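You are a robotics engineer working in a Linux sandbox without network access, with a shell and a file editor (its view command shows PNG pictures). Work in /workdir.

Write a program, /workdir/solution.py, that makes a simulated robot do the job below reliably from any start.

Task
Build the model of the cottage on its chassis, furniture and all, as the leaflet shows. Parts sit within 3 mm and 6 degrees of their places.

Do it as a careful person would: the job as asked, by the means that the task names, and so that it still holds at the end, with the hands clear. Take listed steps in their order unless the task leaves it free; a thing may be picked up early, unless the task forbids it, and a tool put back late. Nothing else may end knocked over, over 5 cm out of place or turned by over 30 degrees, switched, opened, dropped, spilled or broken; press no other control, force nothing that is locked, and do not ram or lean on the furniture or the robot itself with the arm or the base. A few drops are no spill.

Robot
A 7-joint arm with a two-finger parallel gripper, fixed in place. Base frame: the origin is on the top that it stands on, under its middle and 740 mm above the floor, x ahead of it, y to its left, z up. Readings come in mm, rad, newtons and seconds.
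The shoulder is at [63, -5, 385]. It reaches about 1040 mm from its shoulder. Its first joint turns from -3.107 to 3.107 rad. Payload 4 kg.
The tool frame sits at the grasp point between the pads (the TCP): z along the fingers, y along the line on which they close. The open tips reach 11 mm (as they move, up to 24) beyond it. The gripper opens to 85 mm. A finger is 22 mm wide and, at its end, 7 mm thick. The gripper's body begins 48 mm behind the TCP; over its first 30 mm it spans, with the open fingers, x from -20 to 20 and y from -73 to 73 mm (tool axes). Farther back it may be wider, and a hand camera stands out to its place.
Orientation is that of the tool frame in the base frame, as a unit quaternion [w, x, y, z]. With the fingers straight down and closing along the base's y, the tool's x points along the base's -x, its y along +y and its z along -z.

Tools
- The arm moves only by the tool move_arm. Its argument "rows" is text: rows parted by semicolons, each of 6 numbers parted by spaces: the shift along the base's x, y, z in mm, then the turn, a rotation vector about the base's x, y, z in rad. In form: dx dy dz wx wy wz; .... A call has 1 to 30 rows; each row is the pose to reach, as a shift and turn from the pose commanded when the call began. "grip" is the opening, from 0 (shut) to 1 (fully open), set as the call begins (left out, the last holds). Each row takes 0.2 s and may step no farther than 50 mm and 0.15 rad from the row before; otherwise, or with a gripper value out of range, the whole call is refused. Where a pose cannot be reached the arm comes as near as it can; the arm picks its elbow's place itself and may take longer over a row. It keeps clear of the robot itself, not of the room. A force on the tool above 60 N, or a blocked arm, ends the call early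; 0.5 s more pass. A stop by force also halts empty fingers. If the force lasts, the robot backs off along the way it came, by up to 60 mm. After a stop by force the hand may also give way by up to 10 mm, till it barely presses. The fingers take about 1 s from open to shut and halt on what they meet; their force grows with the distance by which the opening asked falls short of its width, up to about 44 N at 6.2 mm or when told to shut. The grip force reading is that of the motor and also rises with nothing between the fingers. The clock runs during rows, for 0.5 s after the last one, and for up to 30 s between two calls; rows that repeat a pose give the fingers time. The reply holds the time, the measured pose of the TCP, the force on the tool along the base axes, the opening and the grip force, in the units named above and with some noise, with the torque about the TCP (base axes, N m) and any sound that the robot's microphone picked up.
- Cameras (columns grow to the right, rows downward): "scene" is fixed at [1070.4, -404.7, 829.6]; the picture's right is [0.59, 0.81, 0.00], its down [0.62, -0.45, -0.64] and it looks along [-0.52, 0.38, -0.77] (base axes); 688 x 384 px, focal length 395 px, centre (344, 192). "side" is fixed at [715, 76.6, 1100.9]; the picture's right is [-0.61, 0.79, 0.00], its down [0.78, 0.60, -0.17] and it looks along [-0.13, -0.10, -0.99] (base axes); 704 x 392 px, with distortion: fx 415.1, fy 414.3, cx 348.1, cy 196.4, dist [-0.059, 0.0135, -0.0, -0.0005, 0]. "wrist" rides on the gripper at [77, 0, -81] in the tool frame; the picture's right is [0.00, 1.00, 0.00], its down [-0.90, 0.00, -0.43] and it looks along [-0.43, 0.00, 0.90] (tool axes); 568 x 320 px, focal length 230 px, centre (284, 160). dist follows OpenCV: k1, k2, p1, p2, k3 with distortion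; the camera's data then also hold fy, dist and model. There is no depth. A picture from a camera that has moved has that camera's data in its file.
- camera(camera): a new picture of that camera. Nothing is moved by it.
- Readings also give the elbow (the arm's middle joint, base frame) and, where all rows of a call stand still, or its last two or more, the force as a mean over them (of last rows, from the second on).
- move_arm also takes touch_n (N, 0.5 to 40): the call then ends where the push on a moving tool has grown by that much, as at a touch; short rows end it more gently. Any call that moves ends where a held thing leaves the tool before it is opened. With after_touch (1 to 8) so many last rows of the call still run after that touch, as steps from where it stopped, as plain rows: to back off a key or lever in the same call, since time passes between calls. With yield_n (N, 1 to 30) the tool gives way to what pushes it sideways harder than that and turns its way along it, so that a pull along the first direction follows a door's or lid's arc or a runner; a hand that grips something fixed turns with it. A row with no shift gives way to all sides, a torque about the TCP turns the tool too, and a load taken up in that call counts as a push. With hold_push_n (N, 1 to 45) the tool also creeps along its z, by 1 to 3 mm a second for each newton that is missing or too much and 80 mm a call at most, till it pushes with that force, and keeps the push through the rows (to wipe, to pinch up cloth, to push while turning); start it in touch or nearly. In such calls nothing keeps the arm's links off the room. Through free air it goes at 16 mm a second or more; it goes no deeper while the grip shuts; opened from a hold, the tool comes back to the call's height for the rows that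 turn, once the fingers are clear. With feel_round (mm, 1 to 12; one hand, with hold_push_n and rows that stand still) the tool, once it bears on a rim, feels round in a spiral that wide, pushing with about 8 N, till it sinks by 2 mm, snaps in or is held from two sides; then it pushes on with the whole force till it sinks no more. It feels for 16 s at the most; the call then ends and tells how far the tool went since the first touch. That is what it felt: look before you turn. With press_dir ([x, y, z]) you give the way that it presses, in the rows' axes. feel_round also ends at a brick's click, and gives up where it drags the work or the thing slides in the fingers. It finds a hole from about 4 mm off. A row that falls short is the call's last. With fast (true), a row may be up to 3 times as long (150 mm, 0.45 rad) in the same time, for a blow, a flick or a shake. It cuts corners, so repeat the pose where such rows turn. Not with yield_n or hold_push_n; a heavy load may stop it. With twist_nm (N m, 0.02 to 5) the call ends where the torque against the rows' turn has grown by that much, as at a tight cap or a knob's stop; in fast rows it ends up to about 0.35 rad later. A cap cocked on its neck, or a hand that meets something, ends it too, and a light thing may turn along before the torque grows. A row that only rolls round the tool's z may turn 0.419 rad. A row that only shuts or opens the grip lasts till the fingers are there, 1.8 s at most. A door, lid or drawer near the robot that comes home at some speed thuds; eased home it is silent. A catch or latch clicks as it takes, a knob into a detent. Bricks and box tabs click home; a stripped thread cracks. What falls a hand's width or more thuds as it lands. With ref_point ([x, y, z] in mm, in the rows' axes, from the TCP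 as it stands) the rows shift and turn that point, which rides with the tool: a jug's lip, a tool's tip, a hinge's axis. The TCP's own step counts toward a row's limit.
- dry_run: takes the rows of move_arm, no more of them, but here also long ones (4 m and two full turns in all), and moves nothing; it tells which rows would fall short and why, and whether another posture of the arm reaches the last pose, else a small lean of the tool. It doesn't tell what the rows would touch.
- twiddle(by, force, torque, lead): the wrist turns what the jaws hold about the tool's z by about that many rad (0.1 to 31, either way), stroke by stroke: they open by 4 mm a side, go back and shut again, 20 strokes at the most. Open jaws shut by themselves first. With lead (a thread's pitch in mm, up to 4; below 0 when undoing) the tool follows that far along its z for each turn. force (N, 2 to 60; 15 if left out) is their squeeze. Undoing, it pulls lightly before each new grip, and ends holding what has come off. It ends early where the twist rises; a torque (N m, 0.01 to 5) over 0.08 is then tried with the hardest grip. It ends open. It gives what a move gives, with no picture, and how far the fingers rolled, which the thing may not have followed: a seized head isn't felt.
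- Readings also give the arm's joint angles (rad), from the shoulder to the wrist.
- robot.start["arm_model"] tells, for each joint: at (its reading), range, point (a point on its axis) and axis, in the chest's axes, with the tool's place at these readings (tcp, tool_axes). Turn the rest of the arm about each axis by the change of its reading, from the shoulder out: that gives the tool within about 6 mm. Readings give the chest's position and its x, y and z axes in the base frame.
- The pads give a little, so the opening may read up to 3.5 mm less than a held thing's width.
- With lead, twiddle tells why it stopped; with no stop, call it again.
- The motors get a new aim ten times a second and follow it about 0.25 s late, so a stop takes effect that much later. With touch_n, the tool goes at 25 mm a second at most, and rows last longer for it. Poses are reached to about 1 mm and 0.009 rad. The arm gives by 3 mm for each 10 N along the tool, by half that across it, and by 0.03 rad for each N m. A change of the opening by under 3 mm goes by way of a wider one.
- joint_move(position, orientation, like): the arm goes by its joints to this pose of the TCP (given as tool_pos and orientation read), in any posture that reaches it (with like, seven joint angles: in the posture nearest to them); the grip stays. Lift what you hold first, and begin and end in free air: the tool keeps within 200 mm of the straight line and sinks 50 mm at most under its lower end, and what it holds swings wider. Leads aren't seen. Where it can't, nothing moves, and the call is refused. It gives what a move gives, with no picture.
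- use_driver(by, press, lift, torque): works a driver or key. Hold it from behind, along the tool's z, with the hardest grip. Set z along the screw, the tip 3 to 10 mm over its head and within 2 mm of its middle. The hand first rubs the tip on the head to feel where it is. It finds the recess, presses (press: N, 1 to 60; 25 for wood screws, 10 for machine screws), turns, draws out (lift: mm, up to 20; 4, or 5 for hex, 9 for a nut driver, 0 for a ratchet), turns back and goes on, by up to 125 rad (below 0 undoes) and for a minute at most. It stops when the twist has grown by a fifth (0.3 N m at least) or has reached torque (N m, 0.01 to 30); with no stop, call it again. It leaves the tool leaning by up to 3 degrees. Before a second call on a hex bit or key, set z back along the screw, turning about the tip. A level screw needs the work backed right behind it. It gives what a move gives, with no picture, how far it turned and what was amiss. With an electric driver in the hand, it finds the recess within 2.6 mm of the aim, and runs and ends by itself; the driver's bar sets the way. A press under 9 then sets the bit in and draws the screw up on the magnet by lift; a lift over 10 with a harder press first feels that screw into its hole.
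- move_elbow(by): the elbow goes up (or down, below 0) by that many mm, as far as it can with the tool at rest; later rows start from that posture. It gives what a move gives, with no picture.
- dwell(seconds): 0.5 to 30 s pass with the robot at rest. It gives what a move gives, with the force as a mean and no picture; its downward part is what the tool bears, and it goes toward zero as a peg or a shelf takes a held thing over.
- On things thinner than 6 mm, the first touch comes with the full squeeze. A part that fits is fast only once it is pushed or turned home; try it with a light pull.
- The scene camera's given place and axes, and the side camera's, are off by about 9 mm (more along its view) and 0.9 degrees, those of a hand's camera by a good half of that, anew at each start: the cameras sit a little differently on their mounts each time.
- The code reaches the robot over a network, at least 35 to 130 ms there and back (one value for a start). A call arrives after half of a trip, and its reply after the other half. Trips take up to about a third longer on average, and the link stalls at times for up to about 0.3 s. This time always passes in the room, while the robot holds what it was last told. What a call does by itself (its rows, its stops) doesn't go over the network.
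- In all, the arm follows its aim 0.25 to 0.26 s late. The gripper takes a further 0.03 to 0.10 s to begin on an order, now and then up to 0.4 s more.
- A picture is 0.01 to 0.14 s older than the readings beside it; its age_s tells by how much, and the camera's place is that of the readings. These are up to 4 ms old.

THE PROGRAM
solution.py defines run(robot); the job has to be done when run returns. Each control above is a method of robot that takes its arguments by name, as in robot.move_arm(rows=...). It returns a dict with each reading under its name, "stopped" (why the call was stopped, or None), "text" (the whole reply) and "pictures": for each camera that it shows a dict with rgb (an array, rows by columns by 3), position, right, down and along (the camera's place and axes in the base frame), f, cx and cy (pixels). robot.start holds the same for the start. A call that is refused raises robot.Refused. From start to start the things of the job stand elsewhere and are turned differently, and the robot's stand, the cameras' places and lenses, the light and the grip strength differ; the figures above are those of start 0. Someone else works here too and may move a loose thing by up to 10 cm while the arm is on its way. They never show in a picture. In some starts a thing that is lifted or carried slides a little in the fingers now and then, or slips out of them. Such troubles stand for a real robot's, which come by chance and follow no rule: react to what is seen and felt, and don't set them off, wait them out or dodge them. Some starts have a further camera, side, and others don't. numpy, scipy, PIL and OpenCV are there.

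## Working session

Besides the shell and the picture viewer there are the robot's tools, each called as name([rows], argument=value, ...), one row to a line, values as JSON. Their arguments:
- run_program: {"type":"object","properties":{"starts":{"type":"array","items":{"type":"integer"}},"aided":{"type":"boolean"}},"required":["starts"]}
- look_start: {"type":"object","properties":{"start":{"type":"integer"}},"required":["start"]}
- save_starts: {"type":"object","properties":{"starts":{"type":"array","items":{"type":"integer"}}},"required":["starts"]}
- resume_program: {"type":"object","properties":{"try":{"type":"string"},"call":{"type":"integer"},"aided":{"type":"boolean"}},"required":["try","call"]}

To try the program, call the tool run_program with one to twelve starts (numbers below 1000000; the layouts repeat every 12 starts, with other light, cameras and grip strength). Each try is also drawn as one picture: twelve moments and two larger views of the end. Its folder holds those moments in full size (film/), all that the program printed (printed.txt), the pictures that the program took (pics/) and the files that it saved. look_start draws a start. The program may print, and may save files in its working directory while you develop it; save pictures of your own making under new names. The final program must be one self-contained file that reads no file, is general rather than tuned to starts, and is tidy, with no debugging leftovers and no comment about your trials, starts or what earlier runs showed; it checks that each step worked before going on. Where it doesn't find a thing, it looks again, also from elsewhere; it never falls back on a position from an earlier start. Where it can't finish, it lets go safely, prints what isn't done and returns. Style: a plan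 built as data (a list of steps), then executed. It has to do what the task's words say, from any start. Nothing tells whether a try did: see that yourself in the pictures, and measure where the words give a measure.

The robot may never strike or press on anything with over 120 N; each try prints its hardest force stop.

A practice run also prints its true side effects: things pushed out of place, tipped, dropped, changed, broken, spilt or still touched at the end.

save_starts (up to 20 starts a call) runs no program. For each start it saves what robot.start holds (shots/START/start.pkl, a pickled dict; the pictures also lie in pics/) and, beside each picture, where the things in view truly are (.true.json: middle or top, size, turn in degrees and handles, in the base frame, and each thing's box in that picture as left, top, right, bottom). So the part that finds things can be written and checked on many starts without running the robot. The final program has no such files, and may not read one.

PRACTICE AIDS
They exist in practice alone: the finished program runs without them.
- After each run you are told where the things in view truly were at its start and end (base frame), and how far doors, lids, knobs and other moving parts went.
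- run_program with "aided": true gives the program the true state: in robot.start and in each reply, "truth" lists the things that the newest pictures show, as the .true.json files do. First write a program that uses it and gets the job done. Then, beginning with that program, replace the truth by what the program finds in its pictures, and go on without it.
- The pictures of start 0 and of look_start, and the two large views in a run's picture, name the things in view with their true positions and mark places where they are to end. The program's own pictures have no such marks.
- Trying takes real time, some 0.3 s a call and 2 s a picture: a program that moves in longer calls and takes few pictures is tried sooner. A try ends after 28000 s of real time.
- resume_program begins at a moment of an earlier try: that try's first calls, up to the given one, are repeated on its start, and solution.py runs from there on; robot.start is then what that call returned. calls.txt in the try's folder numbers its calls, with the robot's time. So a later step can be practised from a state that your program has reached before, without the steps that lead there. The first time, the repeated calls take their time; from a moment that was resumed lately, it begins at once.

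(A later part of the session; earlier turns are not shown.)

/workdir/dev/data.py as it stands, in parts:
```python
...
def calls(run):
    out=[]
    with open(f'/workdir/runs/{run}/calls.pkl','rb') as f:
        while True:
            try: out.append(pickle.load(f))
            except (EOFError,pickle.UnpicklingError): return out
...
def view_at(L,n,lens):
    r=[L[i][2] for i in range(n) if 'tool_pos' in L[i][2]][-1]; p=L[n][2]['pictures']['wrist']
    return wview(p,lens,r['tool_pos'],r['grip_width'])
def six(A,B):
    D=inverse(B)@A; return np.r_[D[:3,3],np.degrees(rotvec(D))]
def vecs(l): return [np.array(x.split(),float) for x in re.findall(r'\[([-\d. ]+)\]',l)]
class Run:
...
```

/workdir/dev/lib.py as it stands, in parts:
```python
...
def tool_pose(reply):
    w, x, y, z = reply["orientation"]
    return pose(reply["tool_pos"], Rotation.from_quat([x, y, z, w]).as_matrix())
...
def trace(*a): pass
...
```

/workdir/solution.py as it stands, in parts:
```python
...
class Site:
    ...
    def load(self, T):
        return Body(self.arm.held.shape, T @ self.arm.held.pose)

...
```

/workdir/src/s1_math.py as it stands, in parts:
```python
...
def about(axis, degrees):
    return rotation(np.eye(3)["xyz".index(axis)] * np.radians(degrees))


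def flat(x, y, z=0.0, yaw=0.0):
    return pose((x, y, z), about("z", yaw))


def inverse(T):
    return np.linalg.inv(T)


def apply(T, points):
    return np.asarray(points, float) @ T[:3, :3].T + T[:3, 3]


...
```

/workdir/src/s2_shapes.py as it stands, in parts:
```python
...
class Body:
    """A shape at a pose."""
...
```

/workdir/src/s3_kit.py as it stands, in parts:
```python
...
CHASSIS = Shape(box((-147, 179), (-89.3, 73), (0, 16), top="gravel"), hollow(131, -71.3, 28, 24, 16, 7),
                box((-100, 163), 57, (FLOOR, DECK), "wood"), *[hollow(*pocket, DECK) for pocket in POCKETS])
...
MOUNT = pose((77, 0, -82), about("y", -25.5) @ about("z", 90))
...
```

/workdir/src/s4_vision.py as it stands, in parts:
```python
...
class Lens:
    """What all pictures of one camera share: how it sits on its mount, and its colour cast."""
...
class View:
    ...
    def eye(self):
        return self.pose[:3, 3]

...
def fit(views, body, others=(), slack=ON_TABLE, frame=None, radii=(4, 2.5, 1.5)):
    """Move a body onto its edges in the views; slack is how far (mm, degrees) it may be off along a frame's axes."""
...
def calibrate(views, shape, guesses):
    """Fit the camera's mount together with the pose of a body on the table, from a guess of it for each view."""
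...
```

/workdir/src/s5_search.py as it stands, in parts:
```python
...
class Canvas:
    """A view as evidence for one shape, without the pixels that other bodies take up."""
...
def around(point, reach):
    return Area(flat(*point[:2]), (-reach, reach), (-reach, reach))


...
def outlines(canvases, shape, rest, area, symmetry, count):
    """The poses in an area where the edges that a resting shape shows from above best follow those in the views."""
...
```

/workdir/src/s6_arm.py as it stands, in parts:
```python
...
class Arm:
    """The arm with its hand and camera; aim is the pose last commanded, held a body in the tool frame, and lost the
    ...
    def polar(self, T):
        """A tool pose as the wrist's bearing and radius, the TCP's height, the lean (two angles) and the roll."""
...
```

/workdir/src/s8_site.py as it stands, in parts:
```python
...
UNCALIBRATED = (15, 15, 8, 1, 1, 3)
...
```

```bash
cd /workdir; cat src/s9_builder.py; cat dev/rec.py
```

```text
# ---------------------------------------------------------------- building

DOWNWARD = [0, 0, -1]
ATTEMPTS = 14


def seated(body, goal):
    """Whether a part is at its goal pose: down all round, and neither aside nor askew."""
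    rise = (apply(body.pose, body.shape.corners) - apply(goal, body.shape.corners))[:, 2]
    aside = np.linalg.norm((body.middle - apply(goal, body.shape.middle))[:2])
    return rise.mean() < 2 and rise.max() < 3.5 and aside < 2.7 and gap(body.pose, goal)[1] < 5


class Builder(Site):
    """Carries out the steps of the plan."""

    def __init__(self, robot):
        super().__init__(robot)
        self.misses = []

    def owner(self, name):
        """The name of the thing that a part stands in, or its own."""
        return next((key for key, thing in self.things.items() if name in thing.riders), name)

    def part(self, name):
        thing = self.things[self.owner(name)]
        return thing.rider(name) if name in thing.riders else thing.whole()

    def goals(self, step):
        return [Body(step.kind.shape, T) for T in twins(self.house.pose @ flat(*step.place), step.kind.symmetry)]

    def planner(self, step, part):
        return Planner(self.arm, step.kind, part, self.goals(step), self.bodies(step.name), self.table, self.misses)

    def in_place(self, step):
        """Whether a loose part turns out to sit in its place; then it counts as built in."""
        for goal in self.goals(step):
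            if seated(self.part(step.name), goal.pose):
                del self.things[step.name]
                self.house.riders[step.name] = Body(goal.shape, inverse(self.house.pose) @ goal.pose)
                return True
        return False

    def approach(self, step):
        """Hover over the part as it is now seen; gives the carry planned for it, or None if there is no hold to be had."""
        for _ in range(4):
            before = self.part(step.name)
            carry = self.planner(step, before).plan()
            if not carry:
                return None
            trace("plan", lean_of(carry.hold.grasp(before)), lean_of(carry.goal @ carry.hold.tool), carry.hold.width, carry.hold.skew, carry.lift[-1], carry.relay, carry.goal[2, 2])  # dev
            self.arm.set_fingers(carry.hold.wide)
            self.travel(backed(carry.hold.grasp(before), HOVER))
            if not self.sight(self.owner(step.name), self.look()):
                self.relocate(self.owner(step.name))
                if max(gap(self.part(step.name).pose, before.pose)) < 4:
                    self.travel(backed(carry.hold.grasp(before), HOVER))
            if max(gap(self.part(step.name).pose, before.pose)) < 4:
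                return carry
        raise Trouble("it does not stay where it is seen")

    def lose(self, step, last):
        """Strike a part from the things whose place is known."""
        owner, self.arm.lost = self.owner(step.name), last
        if owner == step.name:
            del self.things[owner]
        else:
            del self.things[owner].riders[step.name]
            self.things[owner].symmetry = 1

    def take(self, step, carry):
        """Grip the part and lift it free."""
        arm, hold, owner, part = self.arm, carry.hold, self.owner(step.name), self.part(step.name)
        grasp = hold.grasp(part)
        for T in (backed(grasp, 28), grasp):
            if not arm.go(T, touch_n=8):
                break
            arm.settle()
        if gap(arm.now, grasp)[0] < 4:
            arm.set_fingers(0)
        trace("grip", six(arm.now, grasp), arm.opening, hold.width)  # dev
        if abs(arm.opening - hold.width) > 3.5:
            arm.set_fingers(hold.wide)
            arm.go(backed(arm.aim, HOVER), step=15)
            self.relocate(owner)
            if max(gap(self.part(step.name).pose, part.pose)) < 2.5:
                self.misses.append(grasp)
                if len(self.misses) % 2 == 0:
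                    self.lose(step, part.pose)
            raise Trouble("the fingers did not close on it")
        self.hold, arm.held_width = hold, arm.opening
        arm.held = Body(part.shape, hold.centred(inverse(arm.now) @ hold.aligned(part)))
        self.lose(step, part.pose)
        first, *later = [shifted(arm.aim, by) for by in carry.lift]
        if not arm.follow(line(arm.aim, first, 5) + through(first, *later)):
            raise Trouble("it does not come free")

    def tool_for(self, T, rise=0.0, shift=(0, 0, 0)):
        """The tool pose that puts the held part at a pose, or above and beside it (along the chassis' axes)."""
        return shifted(raised(T, rise), self.house.pose[:3, :3] @ shift) @ inverse(self.arm.held.pose)

    def height_over(self, T):
        return self.load(self.arm.now).pose[2, 3] - T[2, 3]

    def let_go(self):
        arm = self.arm
        arm.held = None
        arm.follow([arm.aim] * 2, opening=self.hold.loose)
        arm.go(backed(arm.aim, HOVER), step=15)
        arm.settle(8)

    def put_down(self, step, stop):
        """Stand the held part on the table."""
        arm = self.arm
        self.travel(self.tool_for(stop, 45))
        self.look()
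        arm.settle()
        arm.follow(line(arm.aim, self.tool_for(stop, 14), 8) + line(self.tool_for(stop, 14), self.tool_for(stop, -4), 2), touch_n=4)
        trace("put", six(self.load(arm.now).pose, stop), bool(arm.reply["stopped"]))  # dev
        if self.height_over(stop) > 20:
            arm.go(raised(arm.aim, 40))
            raise Trouble("something is in the way on the table")
        self.things[step.name] = Thing(step.kind.shape, stop, step.kind.symmetry)
        self.let_go()

    def set_aside(self, step):
        """Stand the held part on the table, so that it can be taken afresh."""
        stop = self.planner(step, self.load(self.arm.now)).stop_for(self.hold)
        if stop is None:
            raise Trouble("there is no room to put it down")
        self.put_down(step, stop)

    def line_up(self, step, place):
        """Bring the held part to just above its place, by sight of both."""
        arm, house = self.arm, self.house
        low = step.depth + 12
        high = max(house.whole().shape.high[2] + 16 - place[2, 3], low + 5)
        for _ in range(3):
            before = house.pose
            self.travel(self.tool_for(house.pose @ place, high, np.add(step.aside, step.peek)))
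            if not self.sight("chassis", self.look()):
                self.relocate("chassis")
                if not self.planner(step, self.load(arm.now)).room_to_leave(Body(step.kind.shape, house.pose @ place), self.hold):
                    raise Trouble("this hold no longer suits its place")
                if max(gap(house.pose, before)) > 3:
                    continue
                self.travel(self.tool_for(house.pose @ place, high, step.aside))
            over, near = [self.tool_for(house.pose @ place, rise, step.aside) for rise in (high, low)]
            arm.go(over)
            if arm.go(near, touch_n=8) and self.sight("chassis", self.look(), 0.2, 60):
                arm.go(self.tool_for(house.pose @ place, low - 2))
                arm.settle()
                return
            trace("TROUBLE no way down")  # dev
            arm.go(over, step=15)
        raise Trouble("the way down to its place is not clear")

    def seat(self, step, goal):
        """Lower the part into its place, and feel for that where it stops short; False if it stays on the rim."""
        arm = self.arm
        arm.follow(line(arm.aim, self.tool_for(goal, -2), 2), touch_n=4)
        first = self.height_over(goal)
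        trace("down", six(self.load(arm.now).pose, goal), bool(arm.reply["stopped"]))  # dev
        arm.follow([arm.aim] * 4, hold_push_n=12, press_dir=DOWNWARD, **({"feel_round": 2.5} if first > 1.8 else {}))
        trace("push", six(self.load(arm.now).pose, goal), arm.reply["text"].split("\n")[-1][-130:] if first > 1.8 else "")  # dev
        last = self.height_over(goal)
        return last < step.depth - 4 or first - last > step.depth - 2

    def inspect(self, step, place):
        """Look at the part that was let go, from above and from the side, and note whether it sits in its place."""
        shape, views = step.kind.shape, [self.look()]
        self.house.riders[step.name] = Body(shape, place)
        self.sight("chassis", views[0])
        goal, others = self.house.pose @ place, self.bodies(step.name)
        centre = goal @ pose(shape.middle)
        starts = [(0, 0), (5, 0), (step.depth, 0)] + ([(5, 4), (5, -4)] if shape.high[0] > 40 else [])
        starts = [raised(centre @ pose(rot=about("y", tilt)), rise) @ pose(-shape.middle) for rise, tilt in starts]
        for yaws, enough in (((90, 65, 115, 270, 245, 295), 0.45), ((30, 150, 210, 330), 0.3)):
            views += self.look_at(apply(centre, (0, 0, 0.6 * shape.middle[2])), 250, yaw_of(goal) + np.array(yaws), 20)
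            fits = [fit(views, Body(shape, T), others, (1, 1, 3, 2, 3, 1.5), centre) for T in starts]
            best = max(fits, key=lambda found: found.share + 0.08 * seated(Body(shape, found.pose), goal))
            trace("sits", np.array([f.share for f in fits]), best.count, six(best.pose, goal), seated(Body(shape, best.pose), goal), len(views), "true", truth_off(Body(shape, goal), goal))  # dev
            if best.share > enough and seated(Body(shape, best.pose), goal):
                return
        self.lose(step, goal)
        if best.share > 0.45:
            self.things[step.name] = Thing(shape, best.pose, step.kind.symmetry)
        raise Trouble("it does not sit in its place")

    def insert(self, step, place):
        self.line_up(step, place)
        if not self.seat(step, self.house.pose @ place):
            self.arm.go(raised(self.arm.aim, 20), shifted(raised(self.arm.aim, 25), self.house.pose[:3, :3] @ step.aside), step=5)
            raise Trouble("it does not go into its place")
        self.let_go()
        self.inspect(step, place)

    def drag(self, step):
        """Draw a part that offers no hold into the open, with the shut fingers pressing lightly on it."""
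        arm, part = self.arm, self.part(step.name)
        found = self.planner(step, part).drag()
        if found is None:
            keep_state(self, step.name, None)  # dev
            self.lose(step, part.pose)
            raise Trouble("there is no way to take hold of it")
        press, shift = found
        trace("drag", press[:3, 3], lean_of(press), shift)  # dev
        arm.set_fingers(0)
        self.travel(backed(press, HOVER))
        if arm.go(backed(press, 15), touch_n=4):
            arm.settle()
            arm.follow(line(arm.aim, raised(press, 8), 4) + line(raised(press, 8), raised(press, -4), 2), touch_n=3)
            trace("pressed", arm.now[:3, 3] - press[:3, 3], bool(arm.reply["stopped"]))  # dev
            for aim in line(press, shifted(press, shift), 25):
                start = arm.aim
                rows = [start] * 2 + line(start, at_height(aim, start[2, 3]), 5)
                free = arm.follow(rows, hold_push_n=6, press_dir=DOWNWARD)
                trace("dragged", arm.now[:3, 3] - press[:3, 3], np.array(arm.reply["ft_force"]), arm.reply["stopped"])  # dev
                if not free or np.hypot(*arm.reply["ft_force"][:2]) > 12 or start[2, 3] - arm.now[2, 3] > 14:
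                    break
        self.lose(step, shifted(part.pose, (arm.now - press)[:3, 3] * (1, 1, 0)))
        arm.go(backed(arm.aim, 20), step=5)

    def move(self, step):
        """Bring the part one stage on: into its place, to a stop on the table from which that is easier, or into the open."""
        carry = self.approach(step)
        if not carry:
            return self.drag(step)
        place = inverse(self.house.pose) @ carry.goal
        self.take(step, carry)
        if carry.relay:
            self.put_down(step, carry.goal)
        else:
            self.insert(step, place)

    def recover(self, step):
        """Find a part that has slipped from the fingers; it may have fallen right into its place."""
        arm = self.arm
        trace("FALLEN", arm.now[:3, 3])  # dev
        arm.go(backed(arm.aim, 40), step=15)
        arm.go(arm.lifted(arm.aim, 200), step=20, opening=FULL_OPENING)
        self.find_fallen(step.name, Thing(step.kind.shape, arm.lost, step.kind.symmetry))

    def carry_out(self, step):
        """Bring one part into its place, from whatever state the last attempt has left it in."""
        trace("=====", step.name, self.arm.reply["time_s"], time.process_time())  # dev
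        self.misses = []
        for _ in range(ATTEMPTS):
            checkpoint(self, step)  # dev
            try:
                if self.arm.held:
                    self.set_aside(step)
                elif self.owner(step.name) not in self.things:
                    self.recover(step)
                elif not self.in_place(step):
                    self.move(step)
            except Trouble as trouble:
                print(f"{step.name}: {trouble}; trying again")
                trace("TROUBLE", trouble)  # dev
                if "no way to" in str(trouble) or "nowhere" in str(trouble): return give_up(self, step)  # dev
            except Exception: import traceback; trace("TROUBLE CRASH", traceback.format_exc()[-400:].replace("\n", "|")); return give_up(self, step)  # dev
            if self.owner(step.name) == "chassis":
                return
        return give_up(self, step)  # dev
        raise Trouble(f"the {step.name} would not go into its place")

    def withdraw(self):
        """Lower anything still held until it bears on something, let go of it, and raise the hand clear."""
        arm = self.arm
        with contextlib.suppress(Trouble):
            if arm.held:
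                arm.go(raised(arm.aim, -self.load(arm.aim).bounds[0][2] - 3), step=10, touch_n=4)
                self.let_go()
        arm.go(arm.lifted(arm.aim, SAFE_HEIGHT))


def run(robot):
    global REC  # dev
    robot = REC = Recorder(robot)  # dev
    watchdog(45)  # dev
    builder, left = Builder(robot), list(PLAN)
    try:
        left = resume(builder) or left  # dev
        if RESUME: builder.find_chassis = builder.find_leaflet = builder.find_parts = lambda: None  # dev
        builder.find_chassis()
        builder.find_leaflet()
        builder.find_parts()
        while left:
            builder.carry_out(left[0])
            left.pop(0)
    except (Trouble, robot.Refused) as trouble:
        print(f"Stopped: {trouble}. Not in place: {', '.join(step.name for step in left)}.")
    builder.withdraw()
    trace("END", len(left), builder.arm.reply["time_s"], time.process_time())  # dev

import pickle, time, os


DROP_CHANCE, MOST_DROPS, SEED = @DROPS@
RESUME = @RESUME@


class Recorder:
    def __init__(self, robot):
        self.robot, self.start, self.Refused = robot, robot.start, robot.Refused
        self.n, self.step = 0, None
        self.fuse, self.drops, self.truth, self.seen = None, 0, [], {}
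        self.rng = np.random.default_rng(int(sum(robot.start['joint angles']) * 1e3 + 1e5) + (0 if RESUME else int(robot.start['pictures']['scene']['rgb'].sum())) + SEED)
        self.file = open('calls.pkl', 'wb')
        pickle.dump(('start', {}, robot.start), self.file)

    def inject(self, kw):
        """Practice only: open the fingers at a random row of a carry."""
        if 'grip' in kw:
            chance = DROP_CHANCE * (2 if self.last['grip_width'] < 24 and any(w in str(STEP_NOW) for w in ('wall', 'partition', 'railing')) else 1)
            late = 13 if self.rng.random() < 0.6 else 40
            self.fuse = int(self.rng.integers(4, late)) if kw['grip'] == 0 and self.fresh() and self.rng.random() < chance and self.drops < MOST_DROPS else None
            return None
        if self.fuse is None or 'hold_push_n' in kw: return None
        rows = kw['rows'].split(';')
        if self.fuse >= len(rows):
            self.fuse -= len(rows); return None
        k, self.fuse = self.fuse, None
        v = np.array([r.split() for r in rows], float)
        base = v[k - 1] if k else np.zeros(6)
        width = self.last['grip_width']
        if k: self.move_arm(**{**kw, 'rows': ';'.join(rows[:k])}, plain=1)
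        rest = [np.r_[r[:3] - base[:3], rotvec(rotation(r[3:]) @ rotation(base[3:]).T)] for r in v[k:k + 2]]
        self.move_arm(rows=';'.join(' '.join(f'{x:.5f}' for x in r) for r in rest), grip=min((width + 4) / 85, 1), plain=1)
        self.drops += 1
        trace('INJECTED', k)
        return {**self.last, 'stopped': 'the held thing left the tool'}

    def fresh(self):
        new, self.step = self.step != STEP_NOW, STEP_NOW
        return new

    def __getattr__(self, name):
        def call(**kw):
            if name == 'move_arm' and not kw.pop('plain', 0) and (r := self.inject(kw)): return r
            self.n += 1
            r = getattr(self.robot, name)(**kw)
            pickle.dump((name, kw, r), self.file); self.file.flush()
            if 'grip_width' in r: self.last = r
            if r.get('truth'):
                self.truth = r['truth']
                self.seen.update({(t['name'], i if t['name'] == 'porch post' else 0): t for i, t in enumerate(t for t in sorted(self.truth, key=lambda t: t['name'] != 'porch post'))})
            return r
        return call


TRACE = open('trace.txt', 'w')
REC = STEP_NOW = None


def trace(*a):
    global STEP_NOW
    if a[0] == '=====': STEP_NOW = a[1]
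    def f(x):
        if isinstance(x, (float, np.floating)): return f'{x:.2f}'
        if isinstance(x, np.ndarray): return '[' + ' '.join(f'{v:.2f}' for v in x.ravel()) + ']'
        return str(x)
    TRACE.write(f'#{REC.n if REC else 0} ' + ' '.join(f(x) for x in a) + '\n'); TRACE.flush()


def six(A, B):
    """A relative to B, in B's axes: mm and degrees."""
    D = inverse(B) @ A
    return np.r_[D[:3, 3], np.degrees(rotvec(D))]


def truth_off(body, frame):
    """Truth's centre (in the frame's axes), yaw and tilt of the nearest like-sized thing, relative to a body."""
    truth = [t for t in (getattr(REC, 'truth', None) or [])] if REC and 'truth' in REC.__dict__ else []
    size = np.sort(body.shape.high - body.shape.low)
    truth = [t for t in truth if np.abs(np.sort(t['size']) - size).max() < 7]
    if not truth: return '-'
    t = min(truth, key=lambda t: np.linalg.norm(t['centre'] - body.middle))
    return np.r_[(t['centre'] - body.middle) @ frame[:3, :3], (t['yaw'] - yaw_of(body.pose) + 45) % 90 - 45, t['tilt']].round(1)


def watchdog(minutes):
    import signal

    def stop(*_):
        trace('WATCHDOG')
        print('watchdog'); os._exit(3)
    signal.signal(signal.SIGALRM, stop); signal.alarm(int(minutes * 60))


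def keep_state(site, name, spot):
    state = {k: (t.pose, {n: b.pose for n, b in t.riders.items()}) for k, t in site.things.items()}
    with open('states.pkl', 'ab') as f:
        pickle.dump(dict(n=REC.n, lost=site.arm.lost, step=name, spot=spot, things=state, truth=REC.truth, table=site.table), f)


def give_up(site, step):
    trace('GIVEN UP', step.name); print('GIVEN UP', step.name)
    keep_state(site, step.name, None)
    if site.arm.held: raise Trouble('given up with it in the hand')


def checkpoint(site, step):
    if site.arm.held: return
    things = {k: (t.pose, {n: b.pose for n, b in t.riders.items()}, t.symmetry) for k, t in site.things.items()}
    arm = site.arm
    with open('resume.pkl', 'ab') as f:
        pickle.dump(dict(n=REC.n, step=step.name, things=things, lost=arm.lost, mount=arm.lens.mount, cast=arm.lens.cast, table=site.table,
                         least=site.least_height, bounds=[b.pose for b in arm.out_of_bounds], truth=REC.truth), f)
    trace('checkpoint')


def resume(site):
    if not RESUME: return None
    run, n = RESUME
    with open(f'/workdir/runs/{run}/resume.pkl', 'rb') as f:
        while (st := pickle.load(f))['n'] != n: pass
    steps = {s.name: s for s in PLAN}
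    fixed = {'robot': ROBOT_STAND, 'chassis': CHASSIS, 'leaflet': LEAFLET, **{h: v[0] for h, v in HOLDERS.items()}}
    site.things = {k: Thing(fixed.get(k) or steps[k].kind.shape, T, sym, {m: Body(steps[m].kind.shape, P) for m, P in riders.items()}) for k, (T, riders, sym) in st['things'].items()}
    arm = site.arm
    arm.lost, arm.lens.mount, arm.lens.cast, site.table, site.least_height = st['lost'], st['mount'], st['cast'], st['table'], st['least']
    arm.out_of_bounds = [Body(BEHIND_BENCH, T) for T in st['bounds']]
    REC.n, REC.last = n, arm.reply
    trace('calibrated', 1.0, site.house.pose[:3, 3], yaw_of(site.house.pose), six(arm.lens.mount, MOUNT))
    return PLAN[list(steps).index(st['step']):][:RESUME_STEPS]


RESUME_STEPS = @STEPS@
```

```bash
cd /workdir; ls runs | tail -30; for s in 156 157 158 159 160 161 162 163 164 165 166 167; do echo $s; grep -E "hint|confirm|cal |calibrated|leaflet" runs/020_start$s/trace.txt | head -8 | cut -c1-170; done
```

```text
014_start141
014_start142
014_start143
015_start144
015_start149
016_start144
016_start149
017_start150
017_start151
017_start152
017_start153
017_start154
017_start155
018_start151
018_start152
019_start151
019_start152
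020_start156
020_start157
020_start158
020_start159
020_start160
020_start161
020_start162
020_start163
020_start164
020_start165
020_start166
020_start167
021_start0
156
#2 hint 0.51 [470.14 -93.42 0.00] 135.41
#5 confirm [0.89 0.16 0.21]
#14 cal [0.89 0.96 0.95 0.93 0.95]
#14 calibrated 0.94 [469.92 -121.73 0.00] 135.82 [0.74 4.01 -0.62 -0.20 -0.25 -0.34]
#16 leaflet 0.87 [23.88 189.55 0.00] -8.00
157
#2 hint 0.49 [440.10 -146.00 0.00] 135.41
#5 confirm [0.89 0.42 0.46]
#14 cal [0.89 0.96 0.95 0.93 0.95]
#14 calibrated 0.94 [453.32 -145.06 0.00] 136.07 [-0.05 2.18 5.86 0.40 0.13 0.11]
#16 leaflet 0.86 [61.78 149.84 0.00] -12.00
158
#2 hint 0.56 [456.09 -115.50 0.00] 138.72
#5 confirm [0.93 0.39 0.18]
#14 cal [0.93 0.96 0.95 0.92 0.96]
#14 calibrated 0.94 [439.91 -96.38 0.00] 137.33 [-2.27 2.54 -6.68 0.32 0.20 -0.36]
#16 leaflet 0.86 [21.13 160.68 0.00] -6.00
159
#2 hint 0.55 [298.34 -339.96 0.00] 89.17
#5 confirm [0.94 0.22 0.37]
#14 cal [0.94 0.96 0.95 0.91 0.95]
#14 calibrated 0.95 [298.41 -332.14 0.00] 90.06 [-0.24 4.55 -9.17 0.05 -0.56 0.17]
#16 leaflet 0.73 [-50.06 185.05 0.00] 4.00
160
#2 hint 0.49 [292.61 327.64 0.00] 95.78
#5 confirm [0.93 0.35 0.40]
#14 cal [0.93 0.34 0.40 0.61 0.95]
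#14 calibrated 0.84 [293.56 350.82 0.00] 95.03 [-1.88 0.98 -2.75 0.21 -0.90 1.08]
#16 leaflet 0.82 [138.91 117.32 0.00] -8.00
161
#2 hint 0.53 [298.24 328.39 0.00] 89.17
#5 confirm [0.96 0.43 0.16]
#14 cal [0.96 0.94 0.94 0.94 0.96]
#14 calibrated 0.95 [309.93 340.71 0.00] 90.23 [-2.23 2.06 4.81 -0.07 -0.36 -0.28]
#16 leaflet 0.87 [139.82 204.43 0.00] 4.00
162
#2 hint 0.43 [496.42 -121.72 0.00] 148.62
#5 confirm [0.92 0.14 0.18]
#14 cal [0.92 0.28 0.29 0.95 0.96]
#14 calibrated 0.95 [474.73 -107.62 0.00] 145.29 [-1.06 -1.11 1.11 0.04 -0.87 0.33]
#16 leaflet 0.87 [50.92 194.04 0.00] -12.00
163
#2 hint 0.53 [247.74 -423.64 0.00] 95.78
#5 confirm [0.94 0.33 0.39]
#14 cal [0.94 0.97 0.94 0.94 0.96]
#14 calibrated 0.95 [230.93 -403.50 0.00] 96.69 [-2.17 -3.66 0.24 0.20 0.26 0.10]
#16 leaflet 0.86 [62.84 141.94 0.00] -2.00
164
#2 hint 0.54 [223.32 -422.68 0.00] 89.17
#5 confirm [0.87 0.34 0.39]
#14 cal [0.87 0.97 0.94 0.95 0.96]
#14 calibrated 0.93 [226.91 -407.15 0.00] 89.22 [-1.65 -4.03 7.03 0.28 0.10 0.08]
#16 leaflet 0.87 [41.16 165.55 0.00] 4.00
165
#2 hint 0.56 [216.64 -385.38 0.00] 92.48
#5 confirm [0.93 0.33 0.34]
#14 cal [0.93 0.34 0.10 0.75 0.94]
#14 calibrated 0.91 [210.23 -382.47 0.00] 93.12 [5.65 4.21 10.16 0.40 0.50 -0.29]
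#16 leaflet 0.86 [-60.63 148.15 0.00] -8.00
166
#2 hint 0.40 [214.71 -354.57 0.00] 85.87
#5 confirm [0.81 0.24 0.33]
#14 cal [0.81 0.96 0.94 0.94 0.96]
#14 calibrated 0.92 [258.46 -336.00 0.00] 86.90 [-4.96 -4.15 8.17 -0.07 0.12 0.01]
#16 leaflet 0.85 [-74.48 145.82 0.00] -2.00
167
#2 hint 0.52 [290.83 -355.08 0.00] 89.17
#5 confirm [0.86 0.33 0.28]
#14 cal [0.86 0.97 0.94 0.94 0.96]
#14 calibrated 0.92 [304.04 -359.94 0.00] 90.00 [-1.90 -3.08 1.22 0.02 0.30 0.34]
#16 leaflet 0.86 [-60.00 205.00 0.00] -4.00
```

```bash
cd /workdir; ls runs/020_start160 | head -20; cat dev/data.py; cat dev/ev.py; cat dev/tr.py; cat dev/dr.py
```

```text
calls.pkl
calls.txt
film
film.png
pics
printed.txt
resume.pkl
solution.py
states.pkl
trace.txt
exec(open('/workdir/dev/lib.py').read())
import re,collections
def calls(run):
    out=[]
    with open(f'/workdir/runs/{run}/calls.pkl','rb') as f:
        while True:
            try: out.append(pickle.load(f))
            except (EOFError,pickle.UnpicklingError): return out
def lens_of(run):
    l=[l for l in open(f'/workdir/runs/{run}/trace.txt') if 'calibrated' in l][-1]
    v=np.array(re.findall(r'\[([^\]]*)\]',l)[-1].split(),float); return Lens(MOUNT@nudge(np.r_[v[:3],np.radians(v[3:])]))
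def view_at(L,n,lens):
    r=[L[i][2] for i in range(n) if 'tool_pos' in L[i][2]][-1]; p=L[n][2]['pictures']['wrist']
    return wview(p,lens,r['tool_pos'],r['grip_width'])
def six(A,B):
    D=inverse(B)@A; return np.r_[D[:3,3],np.degrees(rotvec(D))]
def vecs(l): return [np.array(x.split(),float) for x in re.findall(r'\[([-\d. ]+)\]',l)]
class Run:
    def __init__(s,run):
        s.name=run; s.L=calls(run); s.lens=lens_of(run); s.lines=[l.rstrip() for l in open(f'/workdir/runs/{run}/trace.txt')]
        l=[l for l in s.lines if 'calibrated' in l][-1]; s.ncal=int(l.split()[0][1:]); s.H=flat(*vecs(l)[0][:2],0,float(l.split(']')[1].split()[0]))
        s.cams=[n for n,(k,kw,r) in enumerate(s.L) if k=='camera' and kw['camera']=='wrist']
        balance([s.view(n) for n in s.cams if n<=s.ncal],s.H)
        s.first=int([l for l in s.lines if ' locate ' in l][0].split()[0][1:])
        l=[l for l in s.lines if ' leaflet ' in l][-1]; s.nleaf=int(l.split()[0][1:]); s.leaflet=s.H@flat(*vecs(l)[0][:2],0,float(l.split()[-1]))
        s.bench=Area(s.H,(-600,640),(-340,220))
    def view(s,n): return view_at(s.L,n,s.lens)
    def survey(s): return [s.view(n) for n in s.cams if s.nleaf<n<=s.first]
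    def at(s,step,tag):
        cur=None; out=[]
        for l in s.lines:
            w=l.split()
            if len(w)<2: continue
            if w[1]=='=====': cur=' '.join(w[2:-1])
            elif cur==step and w[1]==tag: out.append((int(w[0][1:]),l))
        return out
import sys,re,glob
import numpy as np
def vecs(l): return [np.array(x.split(),float) for x in re.findall(r'\[([-\d. ]+)\]',l)]
for d in sorted(glob.glob(f'/workdir/runs/{sys.argv[1]}*')):
    print('--',d.split('/')[-1]); step=''; last=None; out=[]
    for l in open(d+'/trace.txt'):
        w=l.split()
        if len(w)<2: continue
        if w[1]=='=====': step=' '.join(w[2:-1]); last=None
        elif w[1]=='hold' and 'true [' in l:
            t=vecs(l)[-1]
            if (np.abs(t[:3]).max()>3 or t[4]>2) and (last is None or np.abs(t-last).max()>1.5): out.append(f'{w[0]} {step} true {t.round(0).astype(int)}'); last=t
        elif w[1]=='sight' and float(l.split('[')[0].split()[-3])<0.4 and int(l.split('[')[0].split()[-2])>=30: out.append(f'{w[0]} {step} lost {" ".join(l.split("[")[0].split()[2:])}')
        elif w[1] in('TROUBLE','SHORT'): out.append(f'{w[0]} {step} '+' '.join(w[2:]).split('chest')[0][:110])
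    print('; '.join(out[:int(sys.argv[2])]))
import sys,re
run=sys.argv[1]; a=int(sys.argv[2]) if len(sys.argv)>2 else 0; b=int(sys.argv[3]) if len(sys.argv)>3 else 99999
skip=set(sys.argv[4].split(',')) if len(sys.argv)>4 else set()
for l in open(f'/workdir/runs/{run}/trace.txt'):
    w=l.split()
    if len(w)<2 or not w[0].startswith('#'): continue
    if a<=int(w[0][1:])<=b and w[1] not in skip: print(re.sub(r'(-?\d+\.\d\d)',lambda m:(f'{float(m.group(1)):.1f}' if abs(float(m.group(1)))>1.5 else m.group(1)),l.rstrip())[:170])
import sys,re,glob
# only the steps with trouble, tersely
for d in sorted(glob.glob(f'/workdir/runs/{sys.argv[1]}*')):
    print('--',d.split('/')[-1]); blocks=[]
    for l in open(d+'/trace.txt'):
        w=l.split()
        if len(w)<2: continue
        if w[1]=='=====' or not blocks: blocks.append([])
        blocks[-1].append(l.rstrip())
    for b in blocks:
        b=[l for i,l in enumerate(b) if sum(k.split()[1:4]==l.split()[1:4] for k in b[:i])<2 or l.split()[1] not in ('SHORT','TROUBLE')]
        if not any('TROUBLE' in l or 'SHORT' in l for l in b): continue
        on=False
        for l in b:
            w=l.split(); on=on or w[1] in('TROUBLE','INJECTED','SHORT')
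            if w[1]=='=====' or on and w[1] in sys.argv[2].split(',')+['TROUBLE','INJECTED','FOUND','GIVEN','SHORT']:
                print(re.sub(r'(-?\d+\.\d\d)',lambda m:(f'{float(m.group(1)):.0f}' if abs(float(m.group(1)))>9.5 else f'{float(m.group(1)):.1f}' if abs(float(m.group(1)))>1 else m.group(1).replace('0.','.')),l)[:150])
```

```bash
cd /workdir; cat dev/lib.py; cat > dev/c1.py <<'E'
exec(open('/workdir/dev/data.py').read())
import sys,glob,time
for run in sys.argv[1:]:
    L=calls(run); lines=open(f'/workdir/runs/{run}/trace.txt').read().split('\n')
    l=[l for l in lines if 'calibrated' in l][0]; ncal=int(l.split()[0][1:]); H=flat(*vecs(l)[0][:2],0,float(l.split(']')[1].split()[0]))
    cams=[n for n,(k,kw,r) in enumerate(L) if k=='camera' and kw['camera']=='wrist' and n<=ncal]
    lens=Lens(MOUNT); views=[view_at(L,n,lens) for n in cams]
    out=[]; t=time.time()
    for v in views:
        hints=outlines([Canvas(v,CHASSIS)],CHASSIS,np.eye(4),around(H[:3,3]+(13,-11,0),160 if v is views[0] else 60),1,3)
        fits=[fit([v],Body(CHASSIS,T),slack=UNCALIBRATED,radii=(8,5,3,2)) for _,T in hints]
        out.append(max(fits,key=lambda f:f.share))
    print(run,np.round([f.share for f in out],2),[six(f.pose,H)[:3].round(0).tolist() for f in out],round(time.time()-t,1))
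    f=calibrate(views,CHASSIS,[f.pose for f in out])
    tr=[t for t in L[0][2].get('truth',[]) if 'chassis' in t['name']]
    print('   ',round(f.share,2),six(f.pose,H).round(2),six(lens.mount,MOUNT).round(2),vecs(l)[-1])
E
python dev/c1.py 020_start160 020_start162 020_start165 020_start166 020_start156
```

```text
import os; os.environ["OPENBLAS_NUM_THREADS"]="1"
import sys,os,glob,pickle,time; sys.path.insert(0,'/workdir/dev')
for _f in sorted(glob.glob('/workdir/src/s*.py')): exec(compile(open(_f).read(),_f,'exec'))
from util import save, up, mosaic
np.set_printoptions(suppress=True,linewidth=200,precision=2)
def tool_pose(reply):
    w, x, y, z = reply["orientation"]
    return pose(reply["tool_pos"], Rotation.from_quat([x, y, z, w]).as_matrix())
def rgb(v): return (np.clip(v.light,0,1)**(1/2.2)*255+.5).astype(np.uint8)
def campose(p):
    u,_,vt=np.linalg.svd(np.array([p['right'],p['down'],p['along']]).T); return pose(p['position'],u@vt)
def trace(*a): pass
def wview(p,lens,pos,grip):
    c=pose(pos,campose(p)[:3,:3]@MOUNT[:3,:3].T); return View(p,lens,c,Body(fingers(round(grip)),c))
def survey_log(k):
    L=pickle.load(open(glob.glob(f'/workdir/runs/0[01][09]_start{k}/log.pkl')[0],'rb'))
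    lens=Lens(MOUNT.copy()); V=[wview(l,lens,l['tool_pos'],l['grip']) for l in L[1:]]
    return L,None,V
def draw(v,bodies,K=2,crop=None,col=(255,0,255),size=None):
    im=rgb(v); lo=np.zeros(2,int)
    if crop is not None:
        c=v.pixels(apply(crop.pose,crop.shape.corners)); lo=np.clip(c.min(0)-8,0,v.size-12).astype(int); hi=np.clip(c.max(0)+8,lo+12,v.size).astype(int)
        im=im[lo[1]:hi[1],lo[0]:hi[0]]
        if size: K=size/(hi-lo).max()
    im=up(im,K)
    for b in bodies:
        P=apply(b.pose,b.shape.points); vis=~b.hides(v.eye,P)
        for u in (v.pixels(P[vis])-lo)*K:
            if np.abs(u).max()<5000: cv2.circle(im,tuple(u.astype(int)),1 if K>=2 else 0,col,-1)
    return im
KINDS={'bed':BED,'kitchen':KITCHEN,'sofa':SOFA,'window':WINDOW,'steps':STAIR,'chimney':CHIMNEY,'porch roof':PORCH_ROOF,'main roof':MAIN_ROOF}
def holder_body(name,T):
    return Body(joined(HOLDERS[name][0],*[Body(s.kind.shape,flat(*s.slot)) for s in PLAN if s.holder==name]),T)
def truth_poses(truth):
    out={}; posts=[]
    for t in truth:
        T=flat(t['centre'][0],t['centre'][1],0,t['yaw']); n=t['name']
        if n=='porch post': posts.append(T)
        elif n=='notched wall': out['rack']=T@flat(0,-30)
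        elif n=='model chassis': out['chassis']=T@flat(-15,8.5)
        elif n.split()[-1] in ('bed','kitchen','sofa','window'): out[n.split()[-1]]=T
        elif n=='main roof': out[n]=T
    if len(posts)==4: out['post stand']=pose(np.mean([p[:3,3] for p in posts],0),posts[0][:3,:3])
    return out
SHAPES={**{k:v.shape for k,v in KINDS.items()},'chassis':CHASSIS,'rack':holder_body('rack',np.eye(4)).shape,'post stand':holder_body('post stand',np.eye(4)).shape,'leaflet':LEAFLET}
020_start160 [0.93 0.91 0.94 0.95 0.95] [[8.0, -2.0, -2.0], [-6.0, 11.0, -3.0], [-11.0, 5.0, -3.0], [-8.0, -8.0, -1.0], [6.0, -4.0, -3.0]] 7.9
    0.95 [-2.9   1.62  0.    0.    0.    0.74] [-6.09  3.   -3.03  0.6  -0.72  0.38] [-1.88  0.98 -2.75  0.21 -0.9   1.08]
020_start162 [0.92 0.97 0.92 0.95 0.96] [[4.0, -6.0, 2.0], [2.0, 6.0, 2.0], [-6.0, 2.0, 3.0], [-3.0, -6.0, 2.0], [6.0, 2.0, 2.0]] 7.6
    0.95 [-0.35 -0.27  0.    0.    0.    0.59] [-3.08 -0.6   1.52  0.04 -0.57 -0.18] [-1.06 -1.11  1.11  0.04 -0.87  0.33]
020_start165 [0.93 0.92 0.95 0.86 0.94] [[-9.0, 6.0, 8.0], [-9.0, -5.0, 8.0], [4.0, -9.0, 8.0], [10.0, 5.0, 9.0], [-10.0, 2.0, 8.0]] 7.6
    0.93 [-0.08  0.11  0.    0.    0.   -0.17] [ 6.5   3.93 10.1   0.36  0.34 -0.15] [ 5.65  4.21 10.16  0.4   0.5  -0.29]
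020_start166 [0.81 0.96 0.94 0.94 0.96] [[4.0, 1.0, 9.0], [2.0, 4.0, 9.0], [-4.0, 2.0, 9.0], [-2.0, -4.0, 9.0], [4.0, 2.0, 9.0]] 8.8
    0.92 [-0.  0.  0.  0.  0.  0.] [-4.96 -4.15  8.17 -0.07  0.12  0.01] [-4.96 -4.15  8.17 -0.07  0.12  0.01]
020_start156 [0.89 0.96 0.95 0.93 0.95] [[4.0, 2.0, -3.0], [-4.0, 3.0, -2.0], [-2.0, -3.0, -2.0], [3.0, -2.0, -3.0], [-1.0, 4.0, -2.0]] 7.5
    0.94 [ 0. -0.  0.  0.  0.  0.] [ 0.74  4.01 -0.62 -0.2  -0.25 -0.34] [ 0.74  4.01 -0.62 -0.2  -0.25 -0.34]
```

```bash
cd /workdir; tail -75 solution.py; cat runs/021_start0/printed.txt | cut -c1-220 | head -70; python - <<'E'
import pickle
s=pickle.load(open('/workdir/runs/020_start156/calls.pkl','rb'))[2]
print(s['arm_model'])
E
```

```text
        if carry.relay:
            self.put_down(step, carry.goal)
        else:
            self.insert(step, place)

    def recover(self, step):
        """Find a part that has slipped from the fingers; it may have fallen right into its place."""
        arm = self.arm
        trace("FALLEN", arm.now[:3, 3])  # dev
        arm.go(backed(arm.aim, 40), step=15)
        arm.go(arm.lifted(arm.aim, 200), step=20, opening=FULL_OPENING)
        self.find_fallen(step.name, Thing(step.kind.shape, arm.lost, step.kind.symmetry))

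    def carry_out(self, step):
        """Bring one part into its place, from whatever state the last attempt has left it in."""
        trace("=====", step.name, self.arm.reply["time_s"], time.process_time())  # dev
        self.misses = []
        for _ in range(ATTEMPTS):
            checkpoint(self, step)  # dev
            try:
                if self.arm.held:
                    self.set_aside(step)
                elif self.owner(step.name) not in self.things:
                    self.recover(step)
                elif not self.in_place(step):
                    self.move(step)
            except Trouble as trouble:
                print(f"{step.name}: {trouble}; trying again")
                trace("TROUBLE", trouble)  # dev
                if "no way to" in str(trouble) or "nowhere" in str(trouble): return give_up(self, step)  # dev
            except Exception: import traceback; trace("TROUBLE CRASH", traceback.format_exc()[-400:].replace("\n", "|")); return give_up(self, step)  # dev
            if self.owner(step.name) == "chassis":
                return
        return give_up(self, step)  # dev
        raise Trouble(f"the {step.name} would not go into its place")

    def withdraw(self):
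        """Lower anything still held until it bears on something, let go of it, and raise the hand clear."""
        arm = self.arm
        with contextlib.suppress(Trouble):
            if arm.held:
                arm.go(raised(arm.aim, -self.load(arm.aim).bounds[0][2] - 3), step=10, touch_n=4)
                self.let_go()
        arm.go(arm.lifted(arm.aim, SAFE_HEIGHT))



def trace(*a): pass
def run(robot):
    arm=Arm(robot)
    def say(tag):
        b=arm.polar(arm.now)[0]
        print(tag,round(arm.reply['time_s'],1),np.round(arm.reply['joint angles'],2).tolist(),'off',round((np.array(arm.reply['elbow'])-arm.shoulder)@about('z',b)[:,1]),np.round(gap(arm.now,arm.aim),1).tolist(),arm.reply['stopped'])
    def jm(T,like,tag):
        x,y,z,w=Rotation.from_matrix(T[:3,:3]).as_quat().tolist()
        try:
            arm.note(robot.joint_move(position=T[:3,3].tolist(),orientation=[w,x,y,z],like=[float(v) for v in like])); arm.aim=T; say(tag)
        except robot.Refused as e: print(tag,'refused',str(e)[:150])
    def go(v):
        T=arm.unpolar(np.array(v,float)); arm.follow(arm.swing(arm.aim,T)+[T]*2); say('go'); return T
    T=go([10,420,380,0,0,40])
    jm(T,[.17,.3,0,1.4,3.0,-1.3,.7-3.0],'flip vertical')
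    jm(T,[.17,.3,0,1.4,0,1.3,.7],'back vertical')
    T=go([10,350,420,0,-1.0,40])
    jm(T,[.17,.3,0,1.4,3.0,-.3,.7-3.0],'flip leaning')
    T=go([10,420,380,0,0,40])
    jm(T,[.17,.3,0,1.4,0,1.3,.7],'back vertical')
    T=go([10,350,420,0,-1.0,40])
    jm(T,[.17,.3,0,1.4,0,.3,.7],'back leaning')
    T=go([0,500,250,0,0,40])
    arm.note(robot.move_elbow(by=-200)); say('elbow down')
    arm.note(robot.move_elbow(by=300)); say('elbow up')
    go([0,500,250,1.0,0,40]); arm.note(robot.move_elbow(by=300)); say('elbow up')
    go([0,500,250,-1.0,0,40]); arm.note(robot.move_elbow(by=300)); say('elbow up')
    go([0,500,250,0,0,40]); print(arm.reply['text'].split(chr(10))[-1][:100])
go 4.7 [0.38, 0.3, 0.28, 1.6, -0.09, 1.26, 0.79] off 20 [0.6, 0.3] None
flip vertical 19.8 [0.39, 0.29, 0.28, 1.61, 3.06, -1.25, -2.36] off 20 [0.4, 0.2] None
back vertical refused it found no way there; nothing moved
go 22.8 [-0.03, 0.28, -0.26, 2.0, 2.64, 0.14, -1.9] off -29 [0.5, 0.3] None
flip leaning 23.9 [-0.12, 0.29, -0.35, 2.0, 2.54, 0.17, -1.8] off -39 [0.2, 0.2] None
go 27.4 [0.83, 0.38, 0.94, 1.62, 2.83, -1.31, -2.12] off 89 [1.1, 0.2] None
back vertical 45.2 [0.04, 0.3, -0.17, 1.59, 0.05, 1.26, 0.64] off -23 [0.6, 0.3] None
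go 47.9 [0.23, 0.26, 0.08, 2.01, 0.18, -0.13, 0.51] off 0 [0.4, 0.2] None
back leaning 49.7 [0.1, 0.27, -0.08, 2.01, -0.15, -0.13, 0.86] off -15 [0.6, 0.2] None
go 52.3 [0.13, 0.6, 0.2, 1.56, -0.13, 0.99, 0.81] off 25 [1.6, 0.3] None
elbow down 55.9 [0.71, 1.2, 1.69, 1.59, -1.19, 1.68, 1.61] off 246 [0.9, 0.3] None
elbow up 59.2 [0.26, 0.62, 0.42, 1.57, -0.28, 1.02, 0.94] off 57 [1.1, 0.1] None
go 61.9 [-0.1, 0.84, -0.16, 1.66, -1.11, 1.04, 1.49] off -37 [1.0, 0.2] None
elbow up 62.8 [-0.1, 0.84, -0.16, 1.66, -1.11, 1.04, 1.49] off -37 [0.9, 0.4] None
go 67.0 [0.56, 1.04, 0.98, 1.69, 0.33, 0.64, 0.49] off 187 [1.1, 0.1] None
elbow up 69.7 [0.11, 0.83, 0.18, 1.67, 1.1, 1.02, -0.09] off 27 [0.9, 0.1] None
go 72.3 [-0.23, 0.63, -0.36, 1.54, 0.25, 1.01, 0.49] off -59 [1.1, 0.2] None
chest axes: [[1.0, 0.0, 0.0], [0.0, 1.0, 0.0], [0.0, 0.0, 1.0]]
{'at': [-0.5873, 0.29863, 0.17453, 1.67779, -0.0555, 1.16972, -2.36527], 'range': [[-3.05433, 3.05433], [-2.19911, 2.19911], [-3.05433, 3.05433], [0.03491, 2.53073], [-3.05433, 3.05433], [-2.04204, 2.04204], [-3.05433, 3.05433]], 'point': [[60.0, 0.0, -128.3], [57.0, -4.5, 0.0], [105.0, -44.1, 201.1], [160.9, -73.8, 401.8], [302.2, -203.5, 320.2], [372.0, -271.7, 278.8], [372.1, -271.6, 111.4]], 'axis': [[0.0, 0.0, 1.0], [0.5542, 0.8324, 0.0], [-0.245, 0.1631, -0.9557], [0.6839, 0.7278, -0.0511], [-0.6572, 0.6448, 0.3903], [0.7004, 0.7138, 0.0], [-0.0001, 0.0001, 1.0]], 'slides': [False, False, False, False, False, False, False], 'tcp': [372.1, -271.6, -30.7], 'tool_axes': [[-1.0, -0.0004, -0.0001], [-0.0004, 1.0, -0.0001], [0.0001, -0.0001, -1.0]]}
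```

```bash
cd /workdir; cat > dev/e1.py <<'E'
exec(open('/workdir/dev/data.py').read())
import sys
run=sys.argv[1]; a,b=map(int,sys.argv[2:4]); R=Run(run)
class Rb: start=R.L[0][2]
arm=Arm(Rb)
for n in range(a,b):
    k,kw,r=R.L[n]
    if 'elbow' not in r or k=='camera': continue
    T=tool_pose(r); p=arm.polar(T); e=np.array(r['elbow'])
    print(n,k[:5],len(kw.get('rows','').split(';')),p.round(1),np.round(r['joint angles'],1),'off',round((e-arm.shoulder)@about('z',p[0])[:,1]),'H',apply(inverse(R.H),e).round(0),(r['stopped'] or '')[:30])
E
grep -n "SHORT\|TROUBLE\|plan" runs/020_start164/trace.txt | cut -c1-150 | sed -n 1,40p
```

```text
19:#38 plan 0.00 0.00 20 0.00 [0.00 0.00 15.00] False 1.00
32:#61 plan 0.00 0.00 60 0.00 [0.00 0.00 15.00] False 1.00
36:#71 TROUBLE it slipped from the fingers
43:#93 plan 0.00 0.00 60 0.00 [0.00 0.00 15.00] False 1.00
56:#117 plan 0.00 0.00 38 0.00 [0.00 0.00 15.00] False 1.00
69:#141 plan 0.00 0.00 6 0.00 [0.00 0.00 15.00] False 1.00
73:#152 TROUBLE it slipped from the fingers
80:#174 plan 11.42 0.00 78.00 0.00 [0.00 0.00 15.00] True 0.00
86:#190 plan 30.00 60.00 78.00 0.00 [0.00 0.00 15.00] True 0.00
91:#205 SHORT chest axes: [[1.0, 0.0, 0.0], [0.0, 1.0, 0.0], [0.0, 0.0, 1.0]]
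93:#206 plan 35.00 55.00 6 0.00 [0.00 0.00 15.00] False 1.00
100:#234 TROUBLE the fingers did not close on it
102:#234 plan 30.00 60.00 78.00 0.00 [0.00 0.00 15.00] True 0.00
105:#244 SHORT stopped in row 17: the arm was blocked (upper arm on something outside); the commanded pose is now the measured one
106:#244 TROUBLE the arm was held up on its way
107:#244 TROUBLE there is no room to put it down
108:#244 TROUBLE there is no room to put it down
109:#244 TROUBLE there is no room to put it down
110:#244 TROUBLE there is no room to put it down
111:#244 TROUBLE there is no room to put it down
112:#244 TROUBLE there is no room to put it down
113:#244 TROUBLE there is no room to put it down
114:#244 TROUBLE there is no room to put it down
```

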